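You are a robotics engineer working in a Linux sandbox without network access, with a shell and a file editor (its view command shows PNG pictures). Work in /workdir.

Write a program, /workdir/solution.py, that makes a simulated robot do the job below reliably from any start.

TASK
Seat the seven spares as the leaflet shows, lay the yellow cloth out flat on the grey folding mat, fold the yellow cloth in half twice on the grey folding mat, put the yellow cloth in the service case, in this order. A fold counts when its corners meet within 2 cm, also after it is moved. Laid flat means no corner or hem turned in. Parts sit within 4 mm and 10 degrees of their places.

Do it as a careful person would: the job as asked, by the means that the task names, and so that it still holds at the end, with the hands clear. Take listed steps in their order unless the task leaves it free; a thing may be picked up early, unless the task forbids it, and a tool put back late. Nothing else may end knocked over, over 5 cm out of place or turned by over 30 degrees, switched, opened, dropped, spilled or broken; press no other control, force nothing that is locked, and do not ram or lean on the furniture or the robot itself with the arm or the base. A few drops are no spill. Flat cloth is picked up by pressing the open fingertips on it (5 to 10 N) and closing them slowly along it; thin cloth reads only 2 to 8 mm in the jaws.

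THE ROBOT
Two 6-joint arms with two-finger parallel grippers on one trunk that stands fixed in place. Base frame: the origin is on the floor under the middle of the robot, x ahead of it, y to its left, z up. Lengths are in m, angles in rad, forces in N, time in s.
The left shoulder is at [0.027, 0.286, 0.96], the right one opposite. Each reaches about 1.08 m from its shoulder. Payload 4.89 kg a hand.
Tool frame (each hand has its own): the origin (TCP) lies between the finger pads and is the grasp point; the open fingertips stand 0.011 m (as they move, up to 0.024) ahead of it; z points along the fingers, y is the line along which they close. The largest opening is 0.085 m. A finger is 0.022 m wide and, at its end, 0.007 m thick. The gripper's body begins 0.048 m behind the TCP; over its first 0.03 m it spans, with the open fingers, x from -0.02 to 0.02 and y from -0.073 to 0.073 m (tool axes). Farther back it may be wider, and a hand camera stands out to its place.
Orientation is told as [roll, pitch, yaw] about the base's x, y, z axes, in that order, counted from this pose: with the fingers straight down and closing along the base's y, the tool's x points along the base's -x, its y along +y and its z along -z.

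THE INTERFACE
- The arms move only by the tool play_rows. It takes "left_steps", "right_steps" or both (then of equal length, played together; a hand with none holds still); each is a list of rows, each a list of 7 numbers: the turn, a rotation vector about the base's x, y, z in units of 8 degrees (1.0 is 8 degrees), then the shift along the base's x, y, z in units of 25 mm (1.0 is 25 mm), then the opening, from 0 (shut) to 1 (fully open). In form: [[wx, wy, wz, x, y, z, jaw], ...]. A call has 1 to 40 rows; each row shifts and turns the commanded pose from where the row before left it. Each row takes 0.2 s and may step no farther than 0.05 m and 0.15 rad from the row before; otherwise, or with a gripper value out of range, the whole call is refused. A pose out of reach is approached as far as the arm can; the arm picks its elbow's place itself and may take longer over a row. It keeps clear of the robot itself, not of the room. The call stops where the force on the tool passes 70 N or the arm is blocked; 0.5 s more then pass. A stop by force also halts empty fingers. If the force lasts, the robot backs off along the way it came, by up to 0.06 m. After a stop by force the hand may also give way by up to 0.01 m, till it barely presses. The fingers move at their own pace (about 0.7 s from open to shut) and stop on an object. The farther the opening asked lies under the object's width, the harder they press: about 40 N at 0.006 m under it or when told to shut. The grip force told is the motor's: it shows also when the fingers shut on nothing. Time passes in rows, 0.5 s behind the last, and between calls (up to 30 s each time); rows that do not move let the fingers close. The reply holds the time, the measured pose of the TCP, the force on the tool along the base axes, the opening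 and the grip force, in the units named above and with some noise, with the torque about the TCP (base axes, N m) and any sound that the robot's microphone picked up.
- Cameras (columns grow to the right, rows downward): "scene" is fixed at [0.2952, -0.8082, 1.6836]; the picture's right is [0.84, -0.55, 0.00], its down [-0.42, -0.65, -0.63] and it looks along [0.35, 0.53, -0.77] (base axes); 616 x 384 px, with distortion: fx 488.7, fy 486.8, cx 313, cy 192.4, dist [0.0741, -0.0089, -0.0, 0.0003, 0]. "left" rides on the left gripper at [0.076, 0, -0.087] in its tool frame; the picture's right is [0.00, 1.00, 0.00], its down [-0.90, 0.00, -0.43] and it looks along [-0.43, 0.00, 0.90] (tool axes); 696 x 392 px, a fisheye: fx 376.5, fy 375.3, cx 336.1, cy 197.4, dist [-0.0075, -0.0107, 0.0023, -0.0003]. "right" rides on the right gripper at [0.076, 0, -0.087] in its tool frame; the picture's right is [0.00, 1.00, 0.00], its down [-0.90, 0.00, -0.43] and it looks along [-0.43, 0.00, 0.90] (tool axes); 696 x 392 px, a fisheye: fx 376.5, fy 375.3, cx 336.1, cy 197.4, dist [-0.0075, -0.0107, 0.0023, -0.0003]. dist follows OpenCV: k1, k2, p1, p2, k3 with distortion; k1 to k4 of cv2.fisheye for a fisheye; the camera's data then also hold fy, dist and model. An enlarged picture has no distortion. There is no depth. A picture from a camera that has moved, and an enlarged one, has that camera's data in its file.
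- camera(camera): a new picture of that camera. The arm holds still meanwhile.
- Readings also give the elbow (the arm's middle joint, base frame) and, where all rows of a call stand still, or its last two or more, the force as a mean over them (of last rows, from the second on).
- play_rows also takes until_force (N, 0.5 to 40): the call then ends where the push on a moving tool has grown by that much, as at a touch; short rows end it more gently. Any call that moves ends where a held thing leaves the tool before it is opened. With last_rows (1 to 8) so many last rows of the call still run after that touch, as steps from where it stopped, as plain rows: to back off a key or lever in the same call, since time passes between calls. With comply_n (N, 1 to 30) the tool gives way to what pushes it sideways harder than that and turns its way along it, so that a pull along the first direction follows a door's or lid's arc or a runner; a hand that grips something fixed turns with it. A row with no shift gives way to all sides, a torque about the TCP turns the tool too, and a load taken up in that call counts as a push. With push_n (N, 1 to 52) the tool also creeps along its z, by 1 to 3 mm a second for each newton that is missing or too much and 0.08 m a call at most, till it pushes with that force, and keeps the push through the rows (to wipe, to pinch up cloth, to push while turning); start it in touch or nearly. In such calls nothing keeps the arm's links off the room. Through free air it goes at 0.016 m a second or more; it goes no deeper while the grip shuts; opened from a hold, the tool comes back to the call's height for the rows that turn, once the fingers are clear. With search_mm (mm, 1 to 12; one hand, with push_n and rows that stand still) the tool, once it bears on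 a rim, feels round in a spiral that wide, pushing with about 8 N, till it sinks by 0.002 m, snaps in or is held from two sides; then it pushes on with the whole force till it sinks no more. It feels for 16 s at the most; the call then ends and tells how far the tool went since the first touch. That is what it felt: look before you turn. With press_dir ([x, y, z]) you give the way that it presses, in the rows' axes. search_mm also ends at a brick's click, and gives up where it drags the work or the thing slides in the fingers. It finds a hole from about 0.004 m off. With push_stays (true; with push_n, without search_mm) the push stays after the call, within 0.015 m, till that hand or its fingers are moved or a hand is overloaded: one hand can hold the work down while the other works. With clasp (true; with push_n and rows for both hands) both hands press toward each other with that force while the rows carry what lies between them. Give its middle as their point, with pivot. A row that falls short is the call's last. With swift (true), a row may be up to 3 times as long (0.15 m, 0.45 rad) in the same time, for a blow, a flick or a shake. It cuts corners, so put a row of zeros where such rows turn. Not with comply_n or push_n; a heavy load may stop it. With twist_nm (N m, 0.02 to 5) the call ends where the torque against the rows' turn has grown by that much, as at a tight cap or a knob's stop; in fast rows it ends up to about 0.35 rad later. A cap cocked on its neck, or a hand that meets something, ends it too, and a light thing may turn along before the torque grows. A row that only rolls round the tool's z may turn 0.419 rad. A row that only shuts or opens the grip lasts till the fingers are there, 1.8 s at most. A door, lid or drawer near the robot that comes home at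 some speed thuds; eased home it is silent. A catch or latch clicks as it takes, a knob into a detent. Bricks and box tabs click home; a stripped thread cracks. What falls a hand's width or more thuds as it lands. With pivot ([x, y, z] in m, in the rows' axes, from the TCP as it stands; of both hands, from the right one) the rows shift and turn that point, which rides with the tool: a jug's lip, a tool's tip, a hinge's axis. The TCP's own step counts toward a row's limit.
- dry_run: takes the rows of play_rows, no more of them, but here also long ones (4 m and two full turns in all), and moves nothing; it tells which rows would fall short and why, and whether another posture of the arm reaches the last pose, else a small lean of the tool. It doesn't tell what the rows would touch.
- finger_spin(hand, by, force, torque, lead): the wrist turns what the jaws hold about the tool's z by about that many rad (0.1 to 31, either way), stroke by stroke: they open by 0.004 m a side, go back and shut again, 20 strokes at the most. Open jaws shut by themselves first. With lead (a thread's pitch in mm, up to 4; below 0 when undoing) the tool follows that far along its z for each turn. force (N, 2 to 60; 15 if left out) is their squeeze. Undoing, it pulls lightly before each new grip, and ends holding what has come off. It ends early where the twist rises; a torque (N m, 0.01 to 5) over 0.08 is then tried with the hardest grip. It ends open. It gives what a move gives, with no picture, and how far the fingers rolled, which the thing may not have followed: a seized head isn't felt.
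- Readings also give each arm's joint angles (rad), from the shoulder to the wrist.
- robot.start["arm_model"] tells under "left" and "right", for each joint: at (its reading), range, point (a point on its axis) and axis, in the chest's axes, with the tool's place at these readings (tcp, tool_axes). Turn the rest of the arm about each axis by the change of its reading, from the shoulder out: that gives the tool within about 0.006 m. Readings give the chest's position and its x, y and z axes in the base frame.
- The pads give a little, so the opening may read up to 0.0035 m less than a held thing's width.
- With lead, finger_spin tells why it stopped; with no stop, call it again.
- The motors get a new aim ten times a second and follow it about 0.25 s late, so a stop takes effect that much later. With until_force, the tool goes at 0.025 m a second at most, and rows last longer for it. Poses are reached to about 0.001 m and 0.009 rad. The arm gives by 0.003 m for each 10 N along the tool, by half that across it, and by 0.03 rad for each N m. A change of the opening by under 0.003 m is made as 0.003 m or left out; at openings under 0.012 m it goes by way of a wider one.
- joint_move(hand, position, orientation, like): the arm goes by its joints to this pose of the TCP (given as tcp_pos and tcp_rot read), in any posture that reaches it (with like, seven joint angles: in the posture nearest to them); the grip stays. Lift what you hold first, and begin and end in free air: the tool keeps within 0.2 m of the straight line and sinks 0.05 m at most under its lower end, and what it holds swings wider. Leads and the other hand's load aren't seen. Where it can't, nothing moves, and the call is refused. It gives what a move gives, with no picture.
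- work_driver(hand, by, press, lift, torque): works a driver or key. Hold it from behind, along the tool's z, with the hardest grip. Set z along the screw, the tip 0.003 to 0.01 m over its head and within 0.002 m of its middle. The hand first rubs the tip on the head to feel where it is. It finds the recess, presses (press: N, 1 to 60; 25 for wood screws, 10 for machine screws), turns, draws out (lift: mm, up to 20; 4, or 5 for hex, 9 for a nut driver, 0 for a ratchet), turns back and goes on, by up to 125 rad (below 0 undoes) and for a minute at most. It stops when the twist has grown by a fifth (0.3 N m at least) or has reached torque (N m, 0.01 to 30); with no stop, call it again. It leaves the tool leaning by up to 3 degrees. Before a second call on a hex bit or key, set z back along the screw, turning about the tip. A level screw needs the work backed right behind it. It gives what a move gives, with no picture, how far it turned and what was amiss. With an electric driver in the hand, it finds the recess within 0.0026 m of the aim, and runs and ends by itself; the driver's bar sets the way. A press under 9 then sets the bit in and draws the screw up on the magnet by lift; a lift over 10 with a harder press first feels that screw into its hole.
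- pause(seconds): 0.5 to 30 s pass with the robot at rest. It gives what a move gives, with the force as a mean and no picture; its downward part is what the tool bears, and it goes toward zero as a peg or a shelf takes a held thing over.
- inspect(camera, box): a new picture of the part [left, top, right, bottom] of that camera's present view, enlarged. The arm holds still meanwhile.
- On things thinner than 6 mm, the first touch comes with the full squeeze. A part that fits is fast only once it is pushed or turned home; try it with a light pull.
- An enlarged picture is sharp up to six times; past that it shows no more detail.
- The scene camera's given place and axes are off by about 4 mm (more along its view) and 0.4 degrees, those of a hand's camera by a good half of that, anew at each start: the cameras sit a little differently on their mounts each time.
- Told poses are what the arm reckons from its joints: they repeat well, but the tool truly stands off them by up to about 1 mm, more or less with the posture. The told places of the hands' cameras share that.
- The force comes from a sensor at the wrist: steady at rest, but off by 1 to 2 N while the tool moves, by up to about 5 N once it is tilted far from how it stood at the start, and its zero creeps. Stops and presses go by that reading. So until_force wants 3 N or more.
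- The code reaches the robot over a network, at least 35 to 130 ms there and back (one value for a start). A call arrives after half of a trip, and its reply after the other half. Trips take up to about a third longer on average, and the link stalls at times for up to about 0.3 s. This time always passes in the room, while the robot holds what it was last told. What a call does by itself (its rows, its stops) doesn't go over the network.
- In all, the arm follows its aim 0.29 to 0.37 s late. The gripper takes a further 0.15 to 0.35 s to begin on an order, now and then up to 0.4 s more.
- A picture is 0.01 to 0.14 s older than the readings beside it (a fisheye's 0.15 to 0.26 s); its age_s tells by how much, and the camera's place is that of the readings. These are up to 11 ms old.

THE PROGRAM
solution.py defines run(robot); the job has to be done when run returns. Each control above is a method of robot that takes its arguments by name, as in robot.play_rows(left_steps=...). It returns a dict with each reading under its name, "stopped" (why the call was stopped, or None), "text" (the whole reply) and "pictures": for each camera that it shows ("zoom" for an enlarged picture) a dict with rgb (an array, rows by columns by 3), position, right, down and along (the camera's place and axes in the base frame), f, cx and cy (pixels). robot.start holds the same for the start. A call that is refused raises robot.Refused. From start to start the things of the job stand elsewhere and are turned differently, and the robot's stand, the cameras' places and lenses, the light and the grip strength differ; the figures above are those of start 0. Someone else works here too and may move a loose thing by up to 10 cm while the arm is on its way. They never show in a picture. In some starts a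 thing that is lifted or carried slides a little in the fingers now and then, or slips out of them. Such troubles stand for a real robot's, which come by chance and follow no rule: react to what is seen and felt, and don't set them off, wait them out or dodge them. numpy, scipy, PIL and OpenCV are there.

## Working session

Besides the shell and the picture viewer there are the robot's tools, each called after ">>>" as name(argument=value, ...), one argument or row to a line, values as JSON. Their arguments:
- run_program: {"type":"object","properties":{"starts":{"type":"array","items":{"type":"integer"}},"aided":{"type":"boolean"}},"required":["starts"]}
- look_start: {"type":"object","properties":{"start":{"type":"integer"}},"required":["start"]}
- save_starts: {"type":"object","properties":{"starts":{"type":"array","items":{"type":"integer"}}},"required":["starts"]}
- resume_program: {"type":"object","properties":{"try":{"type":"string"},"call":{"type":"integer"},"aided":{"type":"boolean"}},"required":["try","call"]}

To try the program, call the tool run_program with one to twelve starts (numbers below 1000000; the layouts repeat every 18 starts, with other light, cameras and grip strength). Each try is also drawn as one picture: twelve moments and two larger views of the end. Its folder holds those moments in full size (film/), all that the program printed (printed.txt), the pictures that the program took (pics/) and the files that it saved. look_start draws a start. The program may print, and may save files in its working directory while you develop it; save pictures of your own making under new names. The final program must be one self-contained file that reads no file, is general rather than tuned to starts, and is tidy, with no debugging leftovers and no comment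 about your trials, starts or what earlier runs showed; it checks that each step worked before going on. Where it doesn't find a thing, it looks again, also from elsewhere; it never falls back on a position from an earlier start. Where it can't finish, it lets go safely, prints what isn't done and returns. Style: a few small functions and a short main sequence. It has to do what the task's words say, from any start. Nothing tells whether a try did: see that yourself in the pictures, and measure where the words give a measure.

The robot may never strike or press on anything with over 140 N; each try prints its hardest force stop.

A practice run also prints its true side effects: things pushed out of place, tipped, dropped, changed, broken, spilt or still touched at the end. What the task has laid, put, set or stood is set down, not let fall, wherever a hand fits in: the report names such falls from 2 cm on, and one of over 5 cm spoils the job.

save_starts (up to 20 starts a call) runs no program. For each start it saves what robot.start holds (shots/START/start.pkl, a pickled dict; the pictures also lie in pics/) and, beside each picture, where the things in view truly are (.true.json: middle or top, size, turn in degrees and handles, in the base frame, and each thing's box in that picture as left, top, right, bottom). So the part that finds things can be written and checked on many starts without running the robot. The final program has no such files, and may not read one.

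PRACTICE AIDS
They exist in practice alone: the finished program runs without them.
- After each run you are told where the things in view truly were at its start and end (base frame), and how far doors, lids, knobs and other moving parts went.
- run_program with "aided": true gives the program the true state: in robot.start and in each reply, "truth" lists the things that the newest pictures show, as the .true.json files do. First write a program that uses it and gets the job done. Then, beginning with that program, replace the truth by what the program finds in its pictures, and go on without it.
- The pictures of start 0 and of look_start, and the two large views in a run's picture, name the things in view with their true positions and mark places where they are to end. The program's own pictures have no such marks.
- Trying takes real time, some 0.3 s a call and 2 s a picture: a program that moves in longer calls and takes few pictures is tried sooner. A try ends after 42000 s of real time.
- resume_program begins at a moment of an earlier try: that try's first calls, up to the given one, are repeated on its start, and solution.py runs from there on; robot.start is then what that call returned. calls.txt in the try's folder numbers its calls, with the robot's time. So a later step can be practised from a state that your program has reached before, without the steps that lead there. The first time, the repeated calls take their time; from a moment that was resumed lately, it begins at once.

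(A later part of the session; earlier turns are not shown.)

```bash
cd /workdir && cat src/c_spares.py
```

```text
# ---------------------------------------------------------------- finding the mat, the case and the spares

# Per spare, in m: radius, height, width between the pads, height of the fingertips over its foot.
SPARES = {'filter': (0.012, 0.049, 0.024, 0.027), 'grease': (0.020, 0.045, 0.040, 0.024),
          'oil': (0.015, 0.085, 0.030, 0.030), 'shock': (0.010, 0.061, 0.016, 0.034),
          'relay': (0.019, 0.044, 0.028, 0.024), 'cup': (0.015, 0.043, 0.014, 0.026)}
# Its bands from foot to top, in mm: from, to, radius, colour.
BANDS = {'filter': [(0, 8, 12, 'black'), (8, 41, 11.5, 'amber'), (41, 49, 12, 'black')],
         'grease': [(0, 34, 19.7, 'white'), (34, 45, 20, 'black')],
         'oil': [(0, 20, 15, 'white'), (20, 46, 15, 'red'), (46, 55, 13, 'white'), (61, 70, 8.4, 'red')],
         'shock': [(0, 28, 8, 'black'), (33, 45, 8, 'black'), (55, 61, 6, 'white')],
         'relay': [(0, 7, 14, 'black'), (7, 44, 13.5, 'orange')],
         'cup': [(0, 26, 13.5, 'blue'), (26, 38, 8.3, 'brown')]}
LOOKS = {
    ('filter', 'upright'): [(45, circle(12), 'edge', 2), (49, circle(7), 'dark', 1), (25, circle(9), 'green', -1),
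                            (49, circle(17), 'dark', -0.4), (49, circle(4), 'pale', -1)],
    ('grease', 'upright'): [(40, circle(20), 'edge', 1.5), (45, circle(16), 'grey', 1), (45, circle(4), 'pale', 0.5),
                            (20, circle(16), 'green', -1), (45, circle(16), 'pale', -0.7)],
    ('oil', 'upright'): [(48, circle(15), 'edge', 1), (67, circle(8.4), 'edge', 1), (70, circle(6), 'red', 1),
                         (53, circle(12.5), 'pale', 0.6), (20, circle(11), 'green', -1)],
    ('shock', 'upright'): [(58, circle(6), 'edge', 2), (61, circle(3.5), 'pale', 1), (61, circle(9), 'pale', -0.7),
                           (20, circle(5), 'green', -1), (20, circle(6), 'brown', -1), (20, circle(6), 'blue', -1)],
    ('relay', 'upright'): [(43, box(13.4, 13.4), 'edge', 2), (44, box(10, 10), 'orange', 1),
                           (22, circle(10), 'green', -1), (30, circle(28), 'orange', -0.4)],
    ('cup', 'upright'): [(19, circle(14), 'edge', 1), (43, circle(4.3), 'edge', 0.5), (19, circle(12), 'blue', 1.2),
                         (37, circle(5), 'blue', -0.6), (37, circle(5), 'green', -1)],
    ('grease', 'inverted'): [(42, circle(19.7), 'edge', 2), (45, circle(15), 'pale', 1), (45, circle(5), 'dark', -1)],
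    ('relay', 'inverted'): [(42, box(14, 14), 'edge', 2), (44, box(10, 10), 'dark', 1), (44, box(18, 18), 'dark', -1)]}


def lying_looks(name):
    """Marks of a spare on its side, about its middle, with its top toward +x."""
    axis, middle = max(band[2] for band in BANDS[name]), SPARES[name][1] * 500
    marks = []
    for a, b, r, colour in BANDS[name]:
        a, b, top = a - middle, b - middle, axis + 0.95 * r
        sides = [np.vstack([stroke((a, y), (b, y)) for y in (-out, out)]) for out in (r, r + 5)]
        ends = np.vstack([stroke((x, -0.6 * r), (x, 0.6 * r)) for x in (a, b)])
        marks += [(top if name == 'relay' else axis, sides[0], 'edge', (b - a) / 25), (top, ends, 'edge', 0.7),
                  (top, box(0.35 * (b - a), 0.55 * r, (a + b) / 2), colour, 1), (axis, sides[1], colour, -0.4)]
    return marks


LOOKS.update({(name, 'lying'): lying_looks(name) for name in SPARES})
LOOKS['cup', 'lying'][0] = (14, stroke((-19, -14), (-19, 14)), 'blue', 1)
LOOKS['cup', 'lying'] += [(14, box(17, 18, -8), 'blue', -1)]
LOOKS['grease', 'lying'] += [(38, box(3, 14, 17), 'white', -1), (38, box(14, 12, -6), 'white', 1)]
# The leaflet's order, with each pocket's place on the case (mm) and its outline.
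POCKETS = [('filter', (122.5, -62), circle(13.4)), ('grease', (119.5, 0), circle(21.4)),
           ('oil', (122.5, 62), circle(16.4)), ('shock', (64.5, -24), circle(9.4)),
           ('relay', (64.5, 23), box(15.4, 15.4)), ('cup', (66.5, -69), circle(16.4)), ('cup', (66.5, 69), circle(16.4))]
FOAM = [(19, shape + np.r_[spot, 0, 0] / 1000, 'rim', 1) for _, spot, shape in POCKETS]
CASE = [(22, box(152, 96), 'edge', 2), (10, box(70, 70, -59), 'orange', 1),
        (19, stroke((94, -80), (94, 80)), 'dark', 1), (0, box(175, 119), 'orange', -1)]
MAT = [(2, box(178, 178), 'edge', 1), (2, box(165, 165), 'grey', 1), (2, box(165, 165), 'green', -0.5),
       (0, box(190, 190), 'green', 0.5)]
LEAFLET = [(0, stroke((0, -210), (0, 210)), 'edge', 1), (10, stroke((4, -205), (4, 205)), 'pale', 1),
           (0, stroke((-12, -200), (-12, 200)), 'pale', -0.7), (0, stroke((-12, -200), (-12, 200)), 'green', 0.5),
           *[(10, stroke((4, y - 8), (4, y + 8)), 'pale', 0.2 if abs(y) < 210 else -0.3) for y in (-220, -200, 200, 220)]]
MAT_TOP, CASE_FLOOR, FOAM_TOP = TABLE + 0.002, TABLE + 0.004, TABLE + 0.019
Spare = namedtuple('Spare', 'name pose state floor sure', defaults=('upright', TABLE, True))


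def search(arms, hand, marks, name, near=None):
    """Find a large thing from high up, from elsewhere if the first view does not show it."""
    side = 1 if hand == 'left' else -1
    for x, y in (0.42, 0.25), (0.6, 0.2), (0.5, 0.45), (0.55, 0.02):
        arms.go(hand, dict(p=[x, side * y, TABLE + 0.46], yaw=0))
        mid, reach = (np.array([x + 0.2, side * y]), 0.45) if near is None else (near, 0.2)
        score, pose = locate([arms.look(hand)], marks, mid, reach, 0.003, range(-30, 31, 3))
        log('   search', name, score, pose)  #D
        if score > 0.6:
            return pose
    raise Unfinished(f'the {name} was not found')


def find_mat(arms):
    """Find the mat and calibrate the left camera on its corners."""
    mat = search(arms, 'left', MAT, 'folding mat')
    pics = [arms.view('left', np.r_[mat[:2], MAT_TOP], 0.27, height, yaw, back=0.06)
            for height, yaw in ((0.36, 0), (0.36, 90), (0.22, 90), (0.22, -90), (0.36, -90))]
    _, mat = locate(pics, MAT[:1], mat, 0.015, 0.001, mat[2] + np.arange(-3, 3.1, 0.5))
    corners = [((2, np.vstack([stroke((-15 * a, 0), (-70 * a, 0)), stroke((0, -15 * b), (0, -70 * b))]), 'edge', 1),
                0.1775 * np.array([a, b])) for a in (1, -1) for b in (1, -1)]
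    arms.mount['left'], mat = calibrate(pics, corners, mat, 0.0004)
    log('   mat', mat, [t['top'] for t in arms.thing('mat')])  #D
    return mat


def pocket(k, case):
    return np.r_[placed(np.divide(POCKETS[k][1], 1000), case), case[2]]


def foam_view(arms, case, height=0.17, yaw=0):
    return arms.view('right', np.r_[placed([0.094, 0], case), FOAM_TOP], 0.12, height, yaw, back=0)


def sight_case(pic, case, filled=0):
    """The case's pose from its rim and empty pockets, or None if they are not about where they were."""
    marks = FOAM[filled:] + [(24, box(152, 96), 'edge', 1)]
    score, rough = locate([pic], marks, case, 0.03, 0.0008, case[2] + np.arange(-6, 6.1, 1))
    _, pose = locate([pic], marks, rough, 0.003, 0.00025, rough[2] + np.arange(-1.2, 1.3, 0.2))
    log('   case', round(score, 2), pose)  #D
    return pose if score > 0.4 else None


def find_case(arms, filled=0, case=None):
    """The case's pose; it is searched for if it is not where it last stood."""
    for yaw in 0, -90, 90, 0:
        rough = search(arms, 'right', CASE, 'service case') if case is None else case
        case = sight_case(foam_view(arms, rough, yaw=yaw), rough, filled)
        if case is not None:
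            return case
    raise Unfinished('the pockets of the case were not found')


def calibrate_on_case(arms, case):
    pics = [foam_view(arms, case, height, yaw) for height, yaw in ((0.14, 0), (0.14, -90), (0.28, -90), (0.28, 90), (0.14, 90))]
    landmarks = [((19, shape, 'rim', 1), np.divide(spot, 1000)) for _, spot, shape in POCKETS]
    arms.mount['right'], case = calibrate(pics, landmarks, case, 0.0002)
    return case


def floor_at(places, scene):
    """The height of what a spare would lie on."""
    x, y = np.moveaxis(local(places, scene.case), -1, 0)
    in_case, on_mat = (abs(x) < 0.152) & (abs(y) < 0.096), abs(local(places, scene.mat)).max(-1) < 0.178
    return np.select([in_case & (x > 0.035), in_case, on_mat], [FOAM_TOP, CASE_FLOOR, MAT_TOP], TABLE)


def off_limits(places, scene):
    """Where no loose spare can be: the leaflet, which has pictures of them, and the pockets already filled."""
    x, y = np.moveaxis(local(places, scene.leaflet), -1, 0)
    filled = [norm(places - pocket(k, scene.case)[:2]) < 0.012 for k in range(scene.filled)]
    return np.any([(x > -0.008) & (abs(y) < 0.228 + np.clip(x, 0, 0.06)), *filled], 0)


def turns_of(name, state, step):
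    return np.arange(0, 360 if state == 'lying' else 90 if name == 'relay' else 1, step)


def spot_spares(arms, scene, mid, names, fallen=False):
    """Likely places of the named spares, best first, from three views round mid; fallen also seeks toppled ones."""
    pics = [arms.view('right', np.r_[mid + [dx, dy], TABLE], 0.27, 0.38, yaw, 5)
            for dx, dy, yaw in ((0.04, 0.05, 55), (-0.04, 0, 0), (0.04, -0.02, -55))]
    pickle.dump((pics, mid, scene.case, names, arms.truth), open('fs_%03d.pkl' % arms.n, 'wb'))  #D
    half, px = (0.27, 0.0015) if fallen else (0.36, 0.0012)
    places = grid(mid, half, px)
    floors = floor_at(places, scene)
    on_table = match(pics, [(0, circle(30), 'green', 1)], mid, half, px)[0] > 0.3
    free = (on_table | fallen & (floors > TABLE)) & ~off_limits(places, scene)
    scores = {name: np.max([match(pics, marks, mid, half, px, turns_of(*kind, 15), floor).max(0) * (abs(floors - floor) < 0.01)
                            for kind, marks in LOOKS.items() if kind[0] == name and (fallen or kind[1] == 'upright')
                            for floor in (TABLE, FOAM_TOP)[:1 + fallen]], 0) for name in set(names)}
    found, names = [], list(names)
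    while names:
        name = max(names, key=lambda name: (scores[name] * free).max())
        best = np.unravel_index((scores[name] * free).argmax(), free.shape)
        log('   spare', name, scores[name][best].round(2), places[best])  #D
        if (scores[name] * free)[best] > (0.3 if fallen else 0.4):
            found.append(Spare(name, np.r_[places[best], 0]))
            free &= norm(places - places[best]) > 0.025
        names.remove(name)
    return found


def filter_heading(pics, pose, floor):
    """Where a lying filter's top points: only at its foot a groove dims the end of the yellow paper."""
    strip = placed(np.dstack(np.meshgrid(np.arange(-0.021, 0.021, 0.0001), np.linspace(-0.003, 0.003, 20))), pose)
    vote = 0
    for pic in pics:
        yellow = np.nan_to_num(sample(pic, strip, floor + 0.0235).mean(0) @ [1, 0, -1])
        paper = yellow[yellow >= 0.3 * np.median(yellow)]
        vote += paper[-10:-2].mean() / paper[-30:-15].mean() - paper[2:10].mean() / paper[15:30].mean()
    log('   filter vote', vote)  #D
    return pose[2] + 180 * (vote < 0)


def examine(arms, scene, name, at):
    """The named spare near a point, exactly, from two close views; None if it is not there."""
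    for _ in range(2):
        pics = [arms.view('right', np.r_[at[:2], TABLE + 0.03], 0.075, 0.17, yaw, back=0) for yaw in (-50, 50)]
        under = float(floor_at(at[:2], scene))
        fits = [(*locate(pics, marks, at, 0.03, 0.001, turns_of(*kind, 10), floor), kind, floor) for kind, marks in LOOKS.items()
                for floor in {under, min(under, CASE_FLOOR) if kind[1] == 'upright' else under}]
        score, pose, kind, floor = max(fits, key=lambda fit: fit[0] + 0.12 * (fit[2][0] == name))
        log('   examine', arms.n, name, pose, floor, ['%s %s %.2f' % (*f[2], f[0]) for f in sorted(fits, key=lambda f: -f[0])[:3]], [((t['centre'][:2] - pose[:2]) * 1000, t['tilt']) for t in arms.thing(name) if norm(t['centre'][:2] - pose[:2]) < 0.04])  #D
        if kind[0] != name or score < 0.4 or off_limits(pose[:2], scene):
            return None
        if norm(pose[:2] - at[:2]) < 0.015 and floor_at(pose[:2], scene) == under:
            break
        at = pose
    turns = pose[2] + np.arange(-7.5, 7.6, 1.5) if len(turns_of(*kind, 10)) > 1 else (0,)
    _, pose = locate(pics, LOOKS[kind], pose, 0.002, 0.00025, turns, floor)
    if kind[1] != 'upright': pickle.dump((pics, name, kind, pose, floor, arms.truth), open('ex_%03d.pkl' % arms.n, 'wb'))  #D
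    if kind == ('filter', 'lying'):
        pose[2] = filter_heading(pics, pose, floor)
    return Spare(name, pose, kind[1], floor, score > 0.55 or floor == TABLE)


def tries_at(at, failures):
    return sum(norm(at[:2] - failure[:2]) < 0.008 for failure in failures)


def find_spare(arms, scene, name, guesses, failures):
    """A spare at a guessed place or wherever it has got to, but not where three attempts have failed."""
    areas = [guess[:2] for guess in guesses[:1]]
    areas += list(placed([[0.03, -0.23], [0.03, 0.1], [0.03, -0.5], [0.28, -0.3], [0.03, 0.4]], scene.case))
    wider = (spare.pose for mid in areas for spare in spot_spares(arms, scene, mid, [name] * 4, fallen=True))
    for at in chain(guesses, wider):
        spare = tries_at(at, failures) < 3 and examine(arms, scene, name, at)
        if spare and tries_at(spare.pose, failures) < 3:
            return spare
    raise Unfinished(f'the {name} was not found')


# ---------------------------------------------------------------- seating the spares

DROP = []  #D
def grip_height(name, floor):
    return floor + SPARES[name][3] + tip_ahead(SPARES[name][2])


def obstacles(scene):
    """Points (x, y, z) on the case's walls, the leaflet and the other spares."""
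    walls = [np.linspace((x, -0.094), (x, 0.094), 40) for x in (-0.15, 0.035, 0.15)]
    walls += [np.linspace((-0.15, y), (0.15, y), 60) for y in (-0.094, 0.094)]
    points = [(*at, TABLE + 0.024) for at in placed(np.vstack(walls), scene.case)]
    points += [(*placed([0.36 * z, y], scene.leaflet), TABLE + z) for z in (0.03, 0.08, 0.14) for y in np.linspace(-0.22, 0.22, 45)]
    seated = [Spare(POCKETS[k][0], pocket(k, scene.case), floor=CASE_FLOOR) for k in range(scene.filled)]
    for name, pose, _, floor, _ in scene.loose + seated:
        radius, height = SPARES[name][:2]
        for r, z in (radius, min(height, 0.024 if name == 'cup' else 0.058)), (0.008, height):
            points += [(*pose[:2] + r * along(a), floor + z) for a in range(0, 360, 20)]
    return np.array(points)


def clearance(at, yaw, opening, tips, scene):
    """The least room round the open hand with its fingertips at height tips, up to 2 cm."""
    points = obstacles(scene)
    points = points[points[:, 2] > tips]
    x, y = abs(local(points, np.r_[at[:2], yaw])).T
    up = points[:, 2] - tips
    out = np.minimum(0.073, opening / 2 + np.interp(up, [0, 0.02, 0.04, 0.06], [0.008, 0.011, 0.026, 0.05]))
    return np.maximum(x - np.interp(up, [0.025, 0.04], [0.012, 0.02]), y - out).min(initial=0.02)


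def best_yaw(spare, gap, scene):
    """The hand's yaw with the most room round a standing spare."""
    _, _, width, tips = SPARES[spare.name]
    yaws = wrap(spare.pose[2], 90) + np.array([-90, 0, 90]) if spare.name == 'relay' else np.arange(-90, 91, 10)
    return max(yaws[abs(yaws) < 105],
               key=lambda yaw: clearance(spare.pose, yaw, width + gap, spare.floor + tips - 0.003, scene) - 2e-5 * abs(yaw))


def holds(arms, name):
    return abs(arms.width('right') - SPARES[name][2]) < 0.0045


def let_go(arms, gap=0.01):
    arms.go('right', dict(w=min(OPEN, arms.width('right') + gap)))
    arms.go('right', dict(by=[0, 0, 0.09]), step=0.02)


def lower(arms, at, z, **goal):
    """Lower the right hand until it feels something; gives how far over z that is."""
    arms.go('right', dict(p=[*at, z - 0.011], **goal), step=0.002, until_force=4)
    return arms.pos('right')[2] - z


def pick(arms, spare, scene):
    """Grip a standing spare, checking on the way down that it is still there; tells whether it is in the hand."""
    name, pose, _, floor, _ = spare
    _, height, width, _ = SPARES[name]
    arms.go('right', dict(p=[*pose[:2], TABLE + 0.15], yaw=best_yaw(spare, 0.018, scene), w=width + 0.018),
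            dict(p=[*pose[:2], floor + min(height, 0.055) + 0.03]), step=0.03)
    pic = arms.look('right', np.r_[pose[:2], floor + 0.04], 0.04)
    still_there, _ = locate([pic], LOOKS[name, 'upright'], pose, 0.004, 0.0004, (pose[2],), floor)
    log('   still %.2f' % still_there)  #D
    if still_there > 0.15 and arms.go('right', dict(p=[*pose[:2], grip_height(name, floor)]), step=0.005, until_force=5):
        arms.go('right', dict(w=width - 0.012))
        arms.say('grip', 'right')  #D
        if holds(arms, name):
            return True
    let_go(arms)
    return False


def carry(arms, to, yaw, scene, radius, below):
    """Carry a spare that ends below under the hand over a point, as low as may be; tells whether it is still held."""
    start, points, width = arms.pos('right')[:2], obstacles(scene), arms.width('right')

    def needed(via):
        path = np.vstack([np.linspace(start, via, 40), np.linspace(via, to, 40)])
        gap = norm(points[:, None, :2] - path).min(1)
        return max([TABLE + 0.024 + below, *points[gap < radius + 0.006, 2] + below,
                    *points[gap < width / 2 + 0.03, 2] + tip_ahead(width)]) + 0.012

    via = min([(start + to) / 2 + r * along(a) for r in (0, 0.04, 0.08) for a in range(90, 271, 45)], key=needed)
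    z = needed(via)
    log('   carry foot %.3f' % (z - below - TABLE), via - (start + to) / 2)  #D
    for goal in dict(p=[*start, z]), dict(p=[*via, z], yaw=yaw), dict(p=[*to, z]):
        if not arms.go('right', goal, step=0.022) and arms.reading['stopped'] or arms.width('right') < arms.jaw['right'] + 0.004:
            arms.say('LOST', 'right')  #D
            return False
        if DROP and scene.filled not in DROP and np.random.default_rng(arms.n + int(start[0] * 1e5)).random() < (0.3 if goal['p'][0] == start[0] else 1):  #D
            DROP.append(scene.filled); arms.go('right', dict(by=[*(to - via) * 0.6 * (arms.n % 3 > 0) * ('yaw' in goal), 0.005], tilt=(25, 10))); arms.go('right', dict(w=0.07)); arms.go('right', dict(by=[0, 0, 0.03], tilt=(0, 0))); return False  #D
    return True


def load(arms):
    """The force and torque on the right hand, at rest."""
    readings = [arms.robot.pause(seconds=0.5) for _ in range(2)]
    arms.n += 2  #D
    return np.mean([[r['right_mean force'], r['right_wrist_torque']] for r in readings], 0)


def insert(arms, name, at):
    """Lower the held spare into its pocket. Where it lands on the rim, the wrist's torque tells on which side."""
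    z = grip_height(name, CASE_FLOOR)
    spots = at + np.array([r * along(a) for r, n in ((0, 1), (0.0017, 6), (0.0034, 12)) for a in np.arange(n) * 360 / n])
    odds = -norm(spots - at) / 0.002
    for _ in range(5):
        spot = spots[odds.argmax()]
        arms.go('right', dict(p=[*spot, z + 0.024]), step=0.015)
        free = load(arms)
        high = lower(arms, spot, z)
        arms.say('down %.1f' % (high * 1000), 'right')  #D
        if high > 0.003 and holds(arms, name):
            arms.move({'right': {}, 'n': 6}, push_n=7, push_stays=True)
            force, torque = load(arms) - free
            contact = (np.array([-torque[1], torque[0]]) - (z - CASE_FLOOR) * force[:2]) / max(force[2], 5)
            arms.say('push %.1f' % ((arms.pos('right')[2] - z) * 1000), 'right'); log('     lever', contact * 1000)  #D
            if name == 'filter' or norm(contact) < 0.004:
                arms.move({'right': {}, 'n': 6}, push_n=25)
                arms.say('firm %.1f' % ((arms.pos('right')[2] - z) * 1000), 'right')  #D
            odds -= 10 * (norm(spots - spot) < 0.001) + (spots - spot) @ contact / (norm(spots - spot) + 0.001) / 0.005
        if not holds(arms, name) or arms.pos('right')[2] - z < 0.0095:
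            return holds(arms, name)
    return False


def press_home(arms, name, at):
    """Press a spare to the floor of its pocket with the shut fingers; tells whether its top ends at the right height."""
    z = CASE_FLOOR + SPARES[name][1] + tip_ahead(0)
    arms.go('right', dict(p=[*at, z + 0.035], w=0), dict(p=[*at, z + 0.016]), step=0.015)
    high = lower(arms, at, z)
    for force in 20, 35, 50:
        arms.say('top %.1f' % (high * 1000), 'right')  #D
        if high > 0.0015:
            arms.move({'right': {}, 'n': 8}, push_n=force)
            arms.go('right', dict(p=[*at, z + high + 0.003]))
            high = lower(arms, at, z)
        else: break  #D
    arms.go('right', dict(by=[0, 0, 0.06]), step=0.02)
    return -0.008 < high < 0.003


def seat(arms, spare, scene):
    """Bring a standing spare into the next pocket; tells whether it sits. If it will not go in, it is put back."""
    name, target = spare.name, pocket(scene.filled, scene.case)
    if norm(spare.pose[:2] - target[:2]) < 0.003 and spare.floor == CASE_FLOOR:
        return press_home(arms, name, target[:2])
    if not pick(arms, spare, scene):
        return False
    home_yaw, yaw = arms.angles('right')[0], best_yaw(Spare(name, target, floor=CASE_FLOOR), 0.01, scene)
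    size = SPARES[name][0], grip_height(name, 0)
    inserted = carry(arms, target[:2], yaw, scene, *size) and insert(arms, name, target[:2])
    if not inserted and holds(arms, name) and carry(arms, spare.pose[:2], home_yaw, scene, *size):
        lower(arms, spare.pose[:2], grip_height(name, spare.floor))
    let_go(arms)
    return inserted and press_home(arms, name, target[:2])


def fetch(arms, spare, scene, bench, tries):
    """Lay a fallen spare along the bench, a free spot of the mat; tells whether the grip found it."""
    name, pose, state, floor, _ = spare
    height, across = SPARES[name][1], max(band[2] for band in BANDS[name]) / 500
    tips = floor + (0.003 if state == 'lying' else height - 0.018)
    grips = [(placed([x * height, 0], pose), 0, across + 0.014) for x in (0, -0.2, 0.2, -0.45, 0.45)]
    if height < 0.07:
        length = height if state == 'lying' else across
        grips[3:3] = [(placed([0, y], pose), 90, length + 0.014) for y in (0, -0.008, 0.008)]
    grips.sort(key=lambda grip: -min(0.002, clearance(grip[0], pose[2] + grip[1], grip[2], tips + 0.003, scene)))
    at, turn, opening = grips[2 * tries]
    arms.go('right', dict(p=[*at, TABLE + 0.15], yaw=wrap(pose[2] + turn + 25, 180) - 25, w=opening), dict(p=[*at, tips + 0.06]))
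    arms.go('right', dict(p=[*at, tips + tip_ahead(opening - 0.02)]), step=0.004, until_force=5)
    z = arms.pos('right')[2] - floor
    arms.go('right', dict(w=0))
    arms.say('fetch', 'right')  #D
    gripped = arms.width('right') > 0.006
    if gripped and carry(arms, bench[:2], bench[2] + turn, scene, height / 2 + norm(at - pose[:2]), z):
        arms.go('right', dict(p=[*bench[:2], MAT_TOP + z + 0.02]), step=0.02)
        lower(arms, bench[:2], MAT_TOP + z)
    let_go(arms, 0.016)
    return gripped


def roll_over(arms, spare, yaw):
    """Turn a spare on the bench by a quarter turn: an inverted one onto its side, a lying one onto its foot."""
    name, pose, state, _, _ = spare
    radius, height, _, _ = SPARES[name]
    if state == 'lying':
        yaw, ahead, before, after = 35 + wrap(pose[2] - 35), 0.034 - height / 2, max(0.026, radius + 0.008), 0.034
    else:
        ahead, before, after = 0.012, 0.036, radius + 0.012
    at = placed([ahead, 0], np.r_[pose[:2], yaw])
    arms.go('right', dict(p=[*at, TABLE + 0.12], yaw=yaw, w=2 * radius + 0.02), dict(tilt=(-50, 0)),
            dict(p=[*at, MAT_TOP + before + 0.04], tilt=(-50, 0)))
    arms.go('right', dict(p=[*at, MAT_TOP + before], tilt=(-50, 0)), step=0.004, until_force=5)
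    arms.go('right', dict(w=0))
    arms.say('roll', 'right')  #D
    arms.go('right', dict(by=[0, 0, 0.025]), dict(p=[*at, MAT_TOP + after + 0.018], tilt=(40, 0)), step=0.015)
    lower(arms, at, MAT_TOP + after, tilt=(40, 0))
    arms.say('rolled', 'right')  #D
    let_go(arms, 0.03)
    arms.go('right', dict(p=[*at, TABLE + 0.15]))


def seat_next(arms, scene):
    """Seat the leaflet's next spare; if it has fallen over, it is first stood up on the mat."""
    names = [name for name, _, _ in POCKETS[scene.filled:]]
    bench = placed([-0.07, -0.055], scene.mat)
    bench = np.r_[bench, heading(bench - ARM_ROOT['right'][:2]) - 95]
    guesses, failures, stale = [], [], all(other.name != names[0] for other in scene.loose)
    for attempt in range(18):
        if stale:
            scene.loose, stale = spot_spares(arms, scene, placed([0.03, -0.23], scene.case), names), False
        spare = find_spare(arms, scene, names[0], guesses + [other.pose for other in scene.loose if other.name == names[0]], failures)
        scene.loose = [other for other in scene.loose if norm(other.pose[:2] - spare.pose[:2]) > 0.02]
        period = 180 if spare.state == 'lying' else 90 if spare.name == 'relay' else 1
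        if spare.state == 'upright':
            sits = seat(arms, spare, scene)
            log('SEAT', scene.filled, spare.name, attempt, sits)  #D
            guesses, stale, scene.filled = [arms.pos('right')], True, scene.filled + sits
            scene.case = find_case(arms, scene.filled, scene.case)
            if sits:
                return
            failures += [spare.pose] * (1 if spare.sure else 2)
            continue
        if norm(spare.pose[:2] - bench[:2]) < 0.04 and abs(wrap(spare.pose[2] - bench[2], period)) < 11:
            roll_over(arms, spare, bench[2])
        elif not fetch(arms, spare, scene, bench, tries_at(spare.pose, failures)):
            failures += [spare.pose] * (1 if spare.sure else 2)
        guesses = [arms.pos('right')]
    raise Unfinished(f'the {names[0]} could not be seated')


def survey(arms):
    """Find the mat, the leaflet and the case, and calibrate both hand cameras on them."""
    arms.move({hand: dict(by=[0, 0, TABLE + 0.46 - arms.pos(hand)[2]]) for hand in HANDS})
    arms.park('right')
    mat = find_mat(arms)
    arms.park('left')
    case = calibrate_on_case(arms, find_case(arms))
    leaflet = search(arms, 'right', LEAFLET, 'leaflet', placed([0.36, 0.03], case))
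    return SimpleNamespace(mat=mat, leaflet=leaflet, case=case, loose=[], filled=0)
```

```bash
cd /workdir && cat src/m_flat.py src/m_spares.py src/x_dev.py src/x_prim.py src/m_x3.py; ls runs | tail -30; cat dev/sheet.py dev/sl.py
```

```text
def run(robot):
    arms = Arms(robot)
    try:
        scene = survey(arms); scene.filled = 7
        pickle.dump((scene.mat, scene.leaflet, scene.case, arms.mount), open('scene.pkl', 'wb'))
        cloth = flatten(arms, scene)
        log('FLAT', arms.n, arms.reading['clock'])
    except Unfinished as e:
        print('not done:', e); log('not done', e)
    except Exception:
        import traceback; log(traceback.format_exc()); print('BUG')


def run(robot):
    arms = Arms(robot)
    try:
        scene = survey(arms)
        
        while scene.filled < len(POCKETS):
            seat_next(arms, scene)
    except Unfinished as e:
        print('not done:', e)
    except Exception:  #D
        import traceback; log(traceback.format_exc()); print('BUG')  #D
    arms.say('end', 'right')  #D


def truth_cloth(arms, hand='left'):
    r = arms.robot.camera(camera='scene'); arms.n += 1; arms.truth = r.get('truth')
    t = arms.thing('yellow cloth')[0]
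    return np.array(t['own_corners']), t['lies_open']


def square(C):
    m = C.mean(0)
    return {k: C[np.argmax((C - m)[:, :2] @ v)] for k, v in dict(nl=(-1, 1), nr=(-1, -1), fl=(1, 1), fr=(1, -1)).items()}


def snap(arms, hand, at, r, tag):
    pic = arms.look(hand, at, r)
    cv2.imwrite('sv_%03d_%s.jpg' % (arms.n, tag), pic['rgb'][::-1, ::-1, ::-1])
    t = arms.thing('yellow cloth')
    if t: log('   snap', arms.n, tag, t[0]['lies_open'], t[0]['own_corners'])


def observe(arms, hand, at, yaw, dist=0.16, height=0.09, pitch=40):
    arms.go(hand, dict(p=[*(at[:2] - along(yaw) * dist), TABLE + height + 0.08], yaw=yaw, tilt=(pitch, 0), w=OPEN), dict(by=[0, 0, -0.08]))


def topview(arms, mat, tag, side=True):
    arms.move({'right': dict(p=[mat[0] - 0.15, mat[1] - 0.36, 1.0], yaw=0), 'left': dict(w=OPEN, by=[0, 0, 0.1])})
    pic = arms.view('left', np.r_[mat[:2], MAT_TOP], 0.23, 0.36, 0, back=0.06)
    im = np.nan_to_num(sample(pic, grid(mat, 0.2, 0.0005), 0.744)).astype(np.uint8)[..., ::-1].copy()
    t = arms.thing('yellow cloth')[0]; C = np.array(t['own_corners'])
    for j, c in enumerate(C):
        q = ((c[:2] - mat[:2]) / 0.0005 + 400)[::-1].astype(int); cv2.circle(im, tuple(q), 4, (0, 0, 255), -1); cv2.putText(im, '%d' % round((c[2] - 0.743) * 1000), tuple(q + [6, -6]), 0, 0.8, (255, 0, 0), 2)
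    cv2.imwrite('sv_%03d_%s.jpg' % (arms.n, tag), im)
    pickle.dump((pic, t, mat), open('sv_%03d_%s.pkl' % (arms.n, tag), 'wb'))
    log('   top', arms.n, tag, t['lies_open'], C.tolist(), 'sides', norm(C - np.roll(C, 1, 0)).round(3), 'diag', norm(C - np.roll(C, 2, 0))[:2].round(3))
    if side: sideview(arms, np.r_[C.mean(0)[:2], 0.75], tag)
    return C


def sideview(arms, p, tag, r=0.17):
    sc = arms.lens.get('scene')
    if sc is None: sc = arms.lens['scene'] = arms.robot.camera(camera='scene')['pictures']['scene']; arms.n += 1
    uv = project(sc, p); s = r / norm(p - sc['position']) * sc['f']
    b = np.clip([uv[0] - s * 1.2, uv[1] - s * 1.2, uv[0] + s * 1.2, uv[1] + s * 1.2], 0, [616, 384, 616, 384])
    r = arms.robot.inspect(camera='scene', box=[int(v) for v in b]); arms.n += 1; arms.truth = r.get('truth')
    cv2.imwrite('sv_%03d_%s_s.jpg' % (arms.n, tag), r['pictures']['zoom']['rgb'][..., ::-1])
    log('   side', arms.n, tag, [t['own_corners'] for t in arms.thing('yellow cloth')])
MAT_TOP = TABLE + 0.002


SIDE = {'left': 1, 'right': -1}
L = 0.272


def grip_pose(hand, at, yaw, opening, z):
    """The pose in which the fingertips stand level at height z, either side of a point."""
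    tilt = lean(hand, np.r_[at, z + 0.05], yaw, level=True)
    frame = axes(yaw, *tilt)
    return dict(p=np.r_[at, z + 0.011 * abs(frame[2, 0])] - frame[:, 2] * tip_ahead(opening), yaw=yaw, tilt=tilt, w=opening)


def raised(goals, dz):
    return {hand: {**goal, 'p': goal['p'] + [0, 0, dz]} for hand, goal in goals.items()}


def rest(hands, n):
    return {**{hand: {} for hand in hands}, 'n': n}


def plough(arms, spots, w=0.042, gap=0.003, z=0.743, push=7, roll=1.5, tries=3, least=0.0009):
    """spots: hand -> (edge point, outward direction[, yaw])"""
    for k in range(tries):
        goals = {}
        for h, (at, out, *yaw) in spots.items():
            yaw = yaw[0] if yaw else -SIDE[h] * 90 + wrap(heading(out) + 90 + SIDE[h] * 90, 180)
            goals[h] = g = grip_pose(h, at + out * (gap - w / 2), yaw, w, z)
            g['tilt'] = g['tilt'] - [0, roll * np.sign(along(yaw + 90) @ out)]
        arms.move(raised(goals, 0.06 if k == 0 else 0.02), rest(goals, 1), {**raised(goals, 0.003), 'step': 0.02})
        arms.move(rest(goals, 4), {**{h: dict(by=[*(-s[1] * (w - 0.014) / 2), 0], w=0.014) for h, s in spots.items()}, 'n': 5},
                  {h: dict(w=0) for h in goals}, push_n=push)
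        arms.say('shut', *goals)
        arms.move({h: dict(by=[0, 0, 0.02]) for h in goals}, step=0.015); arms.say('lift', *goals)
        spots = {h: s for h, s in spots.items() if arms.width(h) < least}
        if not spots:
            return True
        arms.move({h: dict(w=0.03) for h in spots})
    return False


def sweep(arms, tips, depth, z, w=0.022, past=0.012, down=0.002):
    """tips: hand -> (where the tip is to lie, outward direction)"""
    yaw = {h: arms.angles(h)[0] for h in tips}
    pose = lambda d, w, z: {h: grip_pose(h, at + out * d, yaw[h], w, z) for h, (at, out) in tips.items()}
    arms.move(pose(-depth, 0, z + down), {**pose(-depth + w / 2, w, z + down), 'n': 3}, rest(tips, 2), pose(-0.01 + w / 2, w, z), pose(past + w / 2, w, z), rest(tips, 1),
              {h: dict(by=[0, 0, 0.06]) for h in tips} | {'step': 0.03}, step=0.008); arms.say('swept', *tips)


def fold_two(arms, Q, w=0.04, gap=0.003):
    src = {'left': Q['fl'][:2], 'right': Q['fr'][:2]}; dst = {'left': Q['nl'][:2], 'right': Q['nr'][:2]}
    if not plough(arms, {h: (src[h], unit([1, s])) for h, s in SIDE.items()}, w=w, gap=gap):
        log('no grip'); return
    depth = w - gap
    a = {h: src[h] - unit([1, s]) * depth for h, s in SIDE.items()}; b = {h: dst[h] - unit([-1, s]) * depth for h, s in SIDE.items()}
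    def at(f, z, turn):
        return {h: grip_pose(h, a[h] + f * (b[h] - a[h]), -s * (45 + turn), 0, MAT_TOP + z) for h, s in SIDE.items()}
    arms.move(at(0.2, 0.07, 15), at(0.45, 0.095, 45), step=0.02)
    sideview(arms, np.r_[(a['left'] + b['right']) / 2, 0.78], 'mid')
    arms.move(at(0.8, 0.045, 75), at(1, 0.016, 90), step=0.015); arms.say('over', *HANDS)
    sideview(arms, np.r_[(a['left'] + b['right']) / 2, 0.78], 'over')
    sweep(arms, {h: (dst[h], unit([-1, s])) for h, s in SIDE.items()}, depth, 0.7485, down=0.004)


def run(robot):
    arms = Arms(robot); mat = np.array([0.638, 0.143, 0])
    C, _ = truth_cloth(arms)
    fold_two(arms, square(C))
    C = topview(arms, mat, 'fold1')
022_start1
022_start13
022_start25
022_start26
023_start1
023_start13
023_start17
023_start25
023_start26
024_start1
024_start13
024_start17
024_start25
024_start26
025_start2
026_start2
027_start2
028_start2
029_start2
030_start2
031_start0
031_start1
031_start13
031_start14
031_start16
031_start17
031_start3
031_start5
031_start8
031_start9
import sys, cv2, numpy as np, glob, os
def sheet(files, cols, w, out='/tmp/a.png', h=None):
    ims = []
    for f in files:
        im = cv2.imread(f) if isinstance(f, str) else f
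        s = w / im.shape[1]
        if h: s = min(s, h / im.shape[0])
        im = cv2.resize(im, None, fx=s, fy=s, interpolation=cv2.INTER_AREA if s < 1 else cv2.INTER_CUBIC)
        if isinstance(f, str):
            t = '/'.join(f.split('/')[-3::2])[:-4] if f.count('/') > 1 else f
            cv2.putText(im, t, (3, 14), 0, 0.45, (0, 0, 0), 3); cv2.putText(im, t, (3, 14), 0, 0.45, (255, 255, 255), 1)
        ims.append(im)
    rows = []
    for i in range(0, len(ims), cols):
        r = ims[i:i + cols]; H = max(x.shape[0] for x in r)
        row = np.zeros((H, w * cols, 3), np.uint8)
        for j, x in enumerate(r): row[:x.shape[0], j * w:j * w + min(w, x.shape[1])] = x[:, :w]
        rows.append(row)
    cv2.imwrite(out, np.vstack(rows))
if __name__ == '__main__':
    sheet(sys.argv[3:], int(sys.argv[1]), int(sys.argv[2]))
import sys, re, glob
for d in sorted(glob.glob('runs/%s' % sys.argv[1])):
    print('==', d)
    for l in open(d + '/log.txt'):
        m = re.match(r"   examine (\d+) (\w+) \[(.*?)\] (\S+) \[(.*?)\] (.*)", l)
        if m:
            p = list(map(float, m[3].split())); tr = re.sub(r'array|[\[\]\(\) ]', '', m[6])
            print('ex', m[1], m[2], '%.3f %.3f %.0f' % tuple(p), m[4], ','.join(x.strip(" '").replace('upright', 'U').replace('lying', 'L').replace('inverted', 'I') for x in m[5].split(',')[:2]), '|', re.sub(r'(\.\d)\d+', r'\1', tr))
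        elif re.search(r'\) (fetch|roll|rolled|LOST) ', l): print('  ', re.sub(r'\s+', ' ', re.sub(r'^.*?\) ', '', l)).replace('right ', '')[:90])
        elif re.search('^SEAT|STOPPED|SHORT', l): print('  ', l.strip()[:150])
```

```bash
cd /workdir && ls runs/031_start0 && grep -E "cloth|dents|laid|span" runs/031_start0/log.txt | cut -c1-230 | head -60; head -5 runs/031_start0/calls.txt; nproc; free -g
```

```text
calls.txt
film
film.png
log.txt
pics
printed.txt
scene.pkl
solution.py
sv_051_left.jpg
sv_051_left.pkl
sv_062_right.jpg
sv_062_right.pkl
sv_070_left.jpg
sv_070_left.pkl
sv_081_right.jpg
sv_081_right.pkl
sv_096_left.jpg
sv_096_left.pkl
sv_112_left.jpg
sv_112_left.pkl
sv_128_left.jpg
sv_128_left.pkl
sv_139_left.jpg
sv_139_left.pkl
sv_155_left.jpg
sv_155_left.pkl
sv_160_left.jpg
sv_160_left.pkl
sv_176_left.jpg
sv_176_left.pkl
sv_185_left.jpg
sv_185_left.pkl
sv_202_left.jpg
sv_202_left.pkl
sv_211_left.jpg
sv_211_left.pkl
sv_227_left.jpg
sv_227_left.pkl
sv_236_left.jpg
sv_236_left.pkl
   cloth 51 left area 0.21 0.21 [[0.713, 0.378, 0.741], [0.668, 0.319, 0.741], [0.639, 0.185, 0.741], [0.685, 0.328, 0.776]]
   cloth 62 right area 0.38 0.39 [[0.647, 0.022, 0.743], [0.688, 0.026, 0.77], [0.66, 0.273, 0.751], [0.68, 0.123, 0.765]]
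   cloth 70 left area 0.40 0.4 [[0.646, 0.022, 0.743], [0.688, 0.026, 0.77], [0.648, 0.28, 0.753], [0.68, 0.123, 0.764]]
   cloth 81 right area 0.39 0.4 [[0.68, 0.244, 0.742], [0.68, 0.205, 0.752], [0.63, -0.013, 0.743], [0.602, 0.064, 0.743]]
   span 0.265 False [[[0.68, 0.244, 0.742], [0.68, 0.205, 0.752], [0.63, -0.013, 0.743], [0.602, 0.064, 0.743]]]
 90  166s( 432) laid     left  p=[0.7973 0.1451 0.7794] a=[-45.  -1.  -0.] w=0.0025 F=[-0.3 -1.  -0.5] g=7
 90  166s( 432) laid     right p=[ 0.7978 -0.1155  0.7797] a=[45. -0.  0.] w=0.0028 F=[-0.8  1.2 -0.2] g=6
   cloth 96 left area 0.62 0.6 [[0.757, 0.16, 0.757], [0.648, 0.101, 0.745], [0.699, -0.164, 0.743], [0.708, -0.09, 0.746]]
   span 0.222 True [[[0.757, 0.16, 0.757], [0.648, 0.101, 0.745], [0.699, -0.164, 0.743], [0.708, -0.09, 0.746]]]
107  206s( 543) laid     left  p=[0.7837 0.1234 0.7795] a=[-45.  -0.   0.] w=0.0025 F=[-0.5  0.7 -0.3] g=40
107  206s( 543) laid     right p=[ 0.7839 -0.095   0.7799] a=[45. -0.  0.] w=0.0020 F=[-0.4  0.  -0.2] g=40
   cloth 112 left area 1.02 1.0 [[0.542, 0.176, 0.747], [0.812, 0.149, 0.746], [0.8, -0.115, 0.754], [0.528, -0.1, 0.743]]
   dents [2.9 2.9 6.9 1.6] [0.7 0.9 0.7 0.8] sides [0.277 0.277 0.277 0.274] diag [0.387 0.394]
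   span 0.229 True [[[0.542, 0.176, 0.747], [0.812, 0.149, 0.746], [0.8, -0.115, 0.754], [0.528, -0.1, 0.743]]]
123  248s( 632) laid     left  p=[0.7871 0.1274 0.7795] a=[-45.  -0.  -0.] w=0.0017 F=[-0.7 -0.5 -1. ] g=39
123  248s( 632) laid     right p=[ 0.7871 -0.0988  0.7797] a=[45. -0.  0.] w=0.0020 F=[-0.1  0.6 -0.3] g=40
   cloth 128 left area 1.01 1.0 [[0.816, 0.142, 0.743], [0.55, 0.149, 0.751], [0.539, -0.118, 0.743], [0.804, -0.113, 0.76]]
   dents [3.8 9.2 9.1 8.7] [0.7 0.8 0.5 1. ] sides [0.279 0.277 0.272 0.275] diag [0.389 0.391]
   cloth 139 left area 1.01 1.0 [[0.818, 0.145, 0.743], [0.548, 0.15, 0.75], [0.539, -0.118, 0.743], [0.804, -0.113, 0.76]]
   dents [3.9 9.3 6.7 7.2] [0.5 1.1 0.4 0.8] sides [0.279 0.277 0.272 0.275] diag [0.389 0.391]
   span 0.241 True [[[0.818, 0.145, 0.743], [0.548, 0.15, 0.75], [0.539, -0.118, 0.743], [0.804, -0.113, 0.76]]]
150  324s( 747) laid     left  p=[0.7937 0.132  0.7792] a=[-45.   0.  -0.] w=0.0025 F=[-0.5 -1.8  0. ] g=40
150  324s( 747) laid     right p=[ 0.7927 -0.104   0.78  ] a=[45. -0.  0.] w=0.0025 F=[-0.2  1.7 -0.2] g=4
   cloth 155 left area 1.02 0.99 [[0.559, 0.173, 0.746], [0.823, 0.159, 0.745], [0.823, -0.104, 0.751], [0.551, -0.094, 0.743]]
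   dents [ 6.9  3.5 10.6  3.6] [0.4 0.6 1.2 1.2] sides [0.278 0.277 0.276 0.272] diag [0.39  0.391]
   cloth 160 left area 1.02 1.0 [[0.594, 0.206, 0.741], [0.853, 0.189, 0.741], [0.858, -0.072, 0.751], [0.588, -0.065, 0.743]]
   dents [ 6.7  3.3 15.2  4.6] [0.4 0.5 1.  1.1] sides [0.279 0.276 0.276 0.275] diag [0.39  0.392]
   span 0.240 True [[[0.594, 0.206, 0.741], [0.853, 0.189, 0.741], [0.858, -0.072, 0.751], [0.588, -0.065, 0.743]]]
171  375s( 842) laid     left  p=[0.7928 0.132  0.7798] a=[-45.   0.  -0.] w=0.0025 F=[-0.4  0.2 -0.3] g=4
171  375s( 842) laid     right p=[ 0.793  -0.1035  0.7798] a=[45. -0.  0.] w=0.0025 F=[-0.1 -0.1 -0.5] g=40
   cloth 176 left area 1.01 0.99 [[0.824, 0.142, 0.755], [0.566, 0.139, 0.756], [0.547, -0.123, 0.743], [0.812, -0.118, 0.76]]
   dents [ 4.4  7.6 -1.2 14.1] [0.6 0.4 0.6 0.6] sides [0.278 0.274 0.273 0.275] diag [0.389 0.389]
   cloth 185 left area 1.01 0.99 [[0.824, 0.142, 0.755], [0.563, 0.142, 0.757], [0.547, -0.123, 0.743], [0.812, -0.118, 0.76]]
   dents [ 4.5  7.5 -1.3 11.9] [0.4 0.6 0.7 1. ] sides [0.278 0.274 0.273 0.275] diag [0.389 0.389]
   span 0.221 False [[[0.824, 0.142, 0.755], [0.563, 0.142, 0.757], [0.547, -0.123, 0.743], [0.812, -0.118, 0.76]]]
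196  438s( 939) laid     left  p=[0.7832 0.1228 0.7798] a=[-45.   0.  -0.] w=0.0017 F=[-0.6  0.4 -0.9] g=39
196  438s( 939) laid     right p=[ 0.7831 -0.0939  0.7796] a=[45.  0. -0.] w=0.0025 F=[-1.   0.2 -0.2] g=40
   cloth 202 left area 1.00 0.98 [[0.809, 0.138, 0.748], [0.544, 0.132, 0.756], [0.543, -0.135, 0.743], [0.805, -0.114, 0.749]]
   dents [ 4.5 16.   6.5 12.2] [0.6 1.6 0.3 0.7] sides [0.277 0.272 0.276 0.275] diag [0.389 0.389]
   cloth 211 left area 1.00 0.98 [[0.809, 0.138, 0.748], [0.544, 0.132, 0.756], [0.543, -0.135, 0.743], [0.805, -0.114, 0.745]]
   dents [ 4.4 18.6  6.6 12.1] [0.8 1.8 0.4 0.7] sides [0.278 0.273 0.275 0.275] diag [0.389 0.39 ]
   span 0.222 True [[[0.809, 0.138, 0.748], [0.544, 0.132, 0.756], [0.543, -0.135, 0.743], [0.805, -0.114, 0.745]]]
222  507s(1048) laid     left  p=[0.7838 0.1236 0.7803] a=[-45.  -0.  -0.] w=0.0025 F=[-0.7  0.4 -0.8] g=40
222  507s(1048) laid     right p=[ 0.7839 -0.0946  0.7797] a=[45. -0. -0.] w=0.0020 F=[-0.7  0.1 -0.4] g=40
   cloth 227 left area 0.99 0.99 [[0.566, 0.173, 0.743], [0.82, 0.166, 0.743], [0.838, -0.087, 0.754], [0.577, -0.086, 0.743]]
   dents [17.6  1.9 16.6  5.9] [0.3 0.8 1.1 1.5] sides [0.276 0.275 0.275 0.27 ] diag [0.389 0.386]
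   cloth 236 left area 1.01 0.99 [[0.592, 0.201, 0.741], [0.846, 0.193, 0.741], [0.867, -0.056, 0.754], [0.603, -0.064, 0.743]]
   dents [13.6  1.1 16.7  5.5] [0.3 1.2 0.4 1.1] sides [0.276 0.274 0.278 0.272] diag [0.393 0.385]
   span 0.229 True [[[0.592, 0.201, 0.741], [0.846, 0.193, 0.741], [0.867, -0.056, 0.754], [0.603, -0.064, 0.743]]]
247  572s(1157) laid     left  p=[0.7874 0.1271 0.7792] a=[-45.   0.   0.] w=0.0020 F=[-0.3  0.3 -0.5] g=40
247  572s(1157) laid     right p=[ 0.787  -0.0987  0.7793] a=[45. -0. -0.] w=0.0020 F=[-0.6 -0.1 -0.1] g=40
not done the cloth could not be laid flat
1 0.1 s camera
2 0.1 s camera
3 1.9 s play_rows
4 3.4 s play_rows
5 5.3 s play_rows
2
               total        used        free      shared  buff/cache   available
Mem:               3           0           3           0           0           3
Swap:              0           0           0
```

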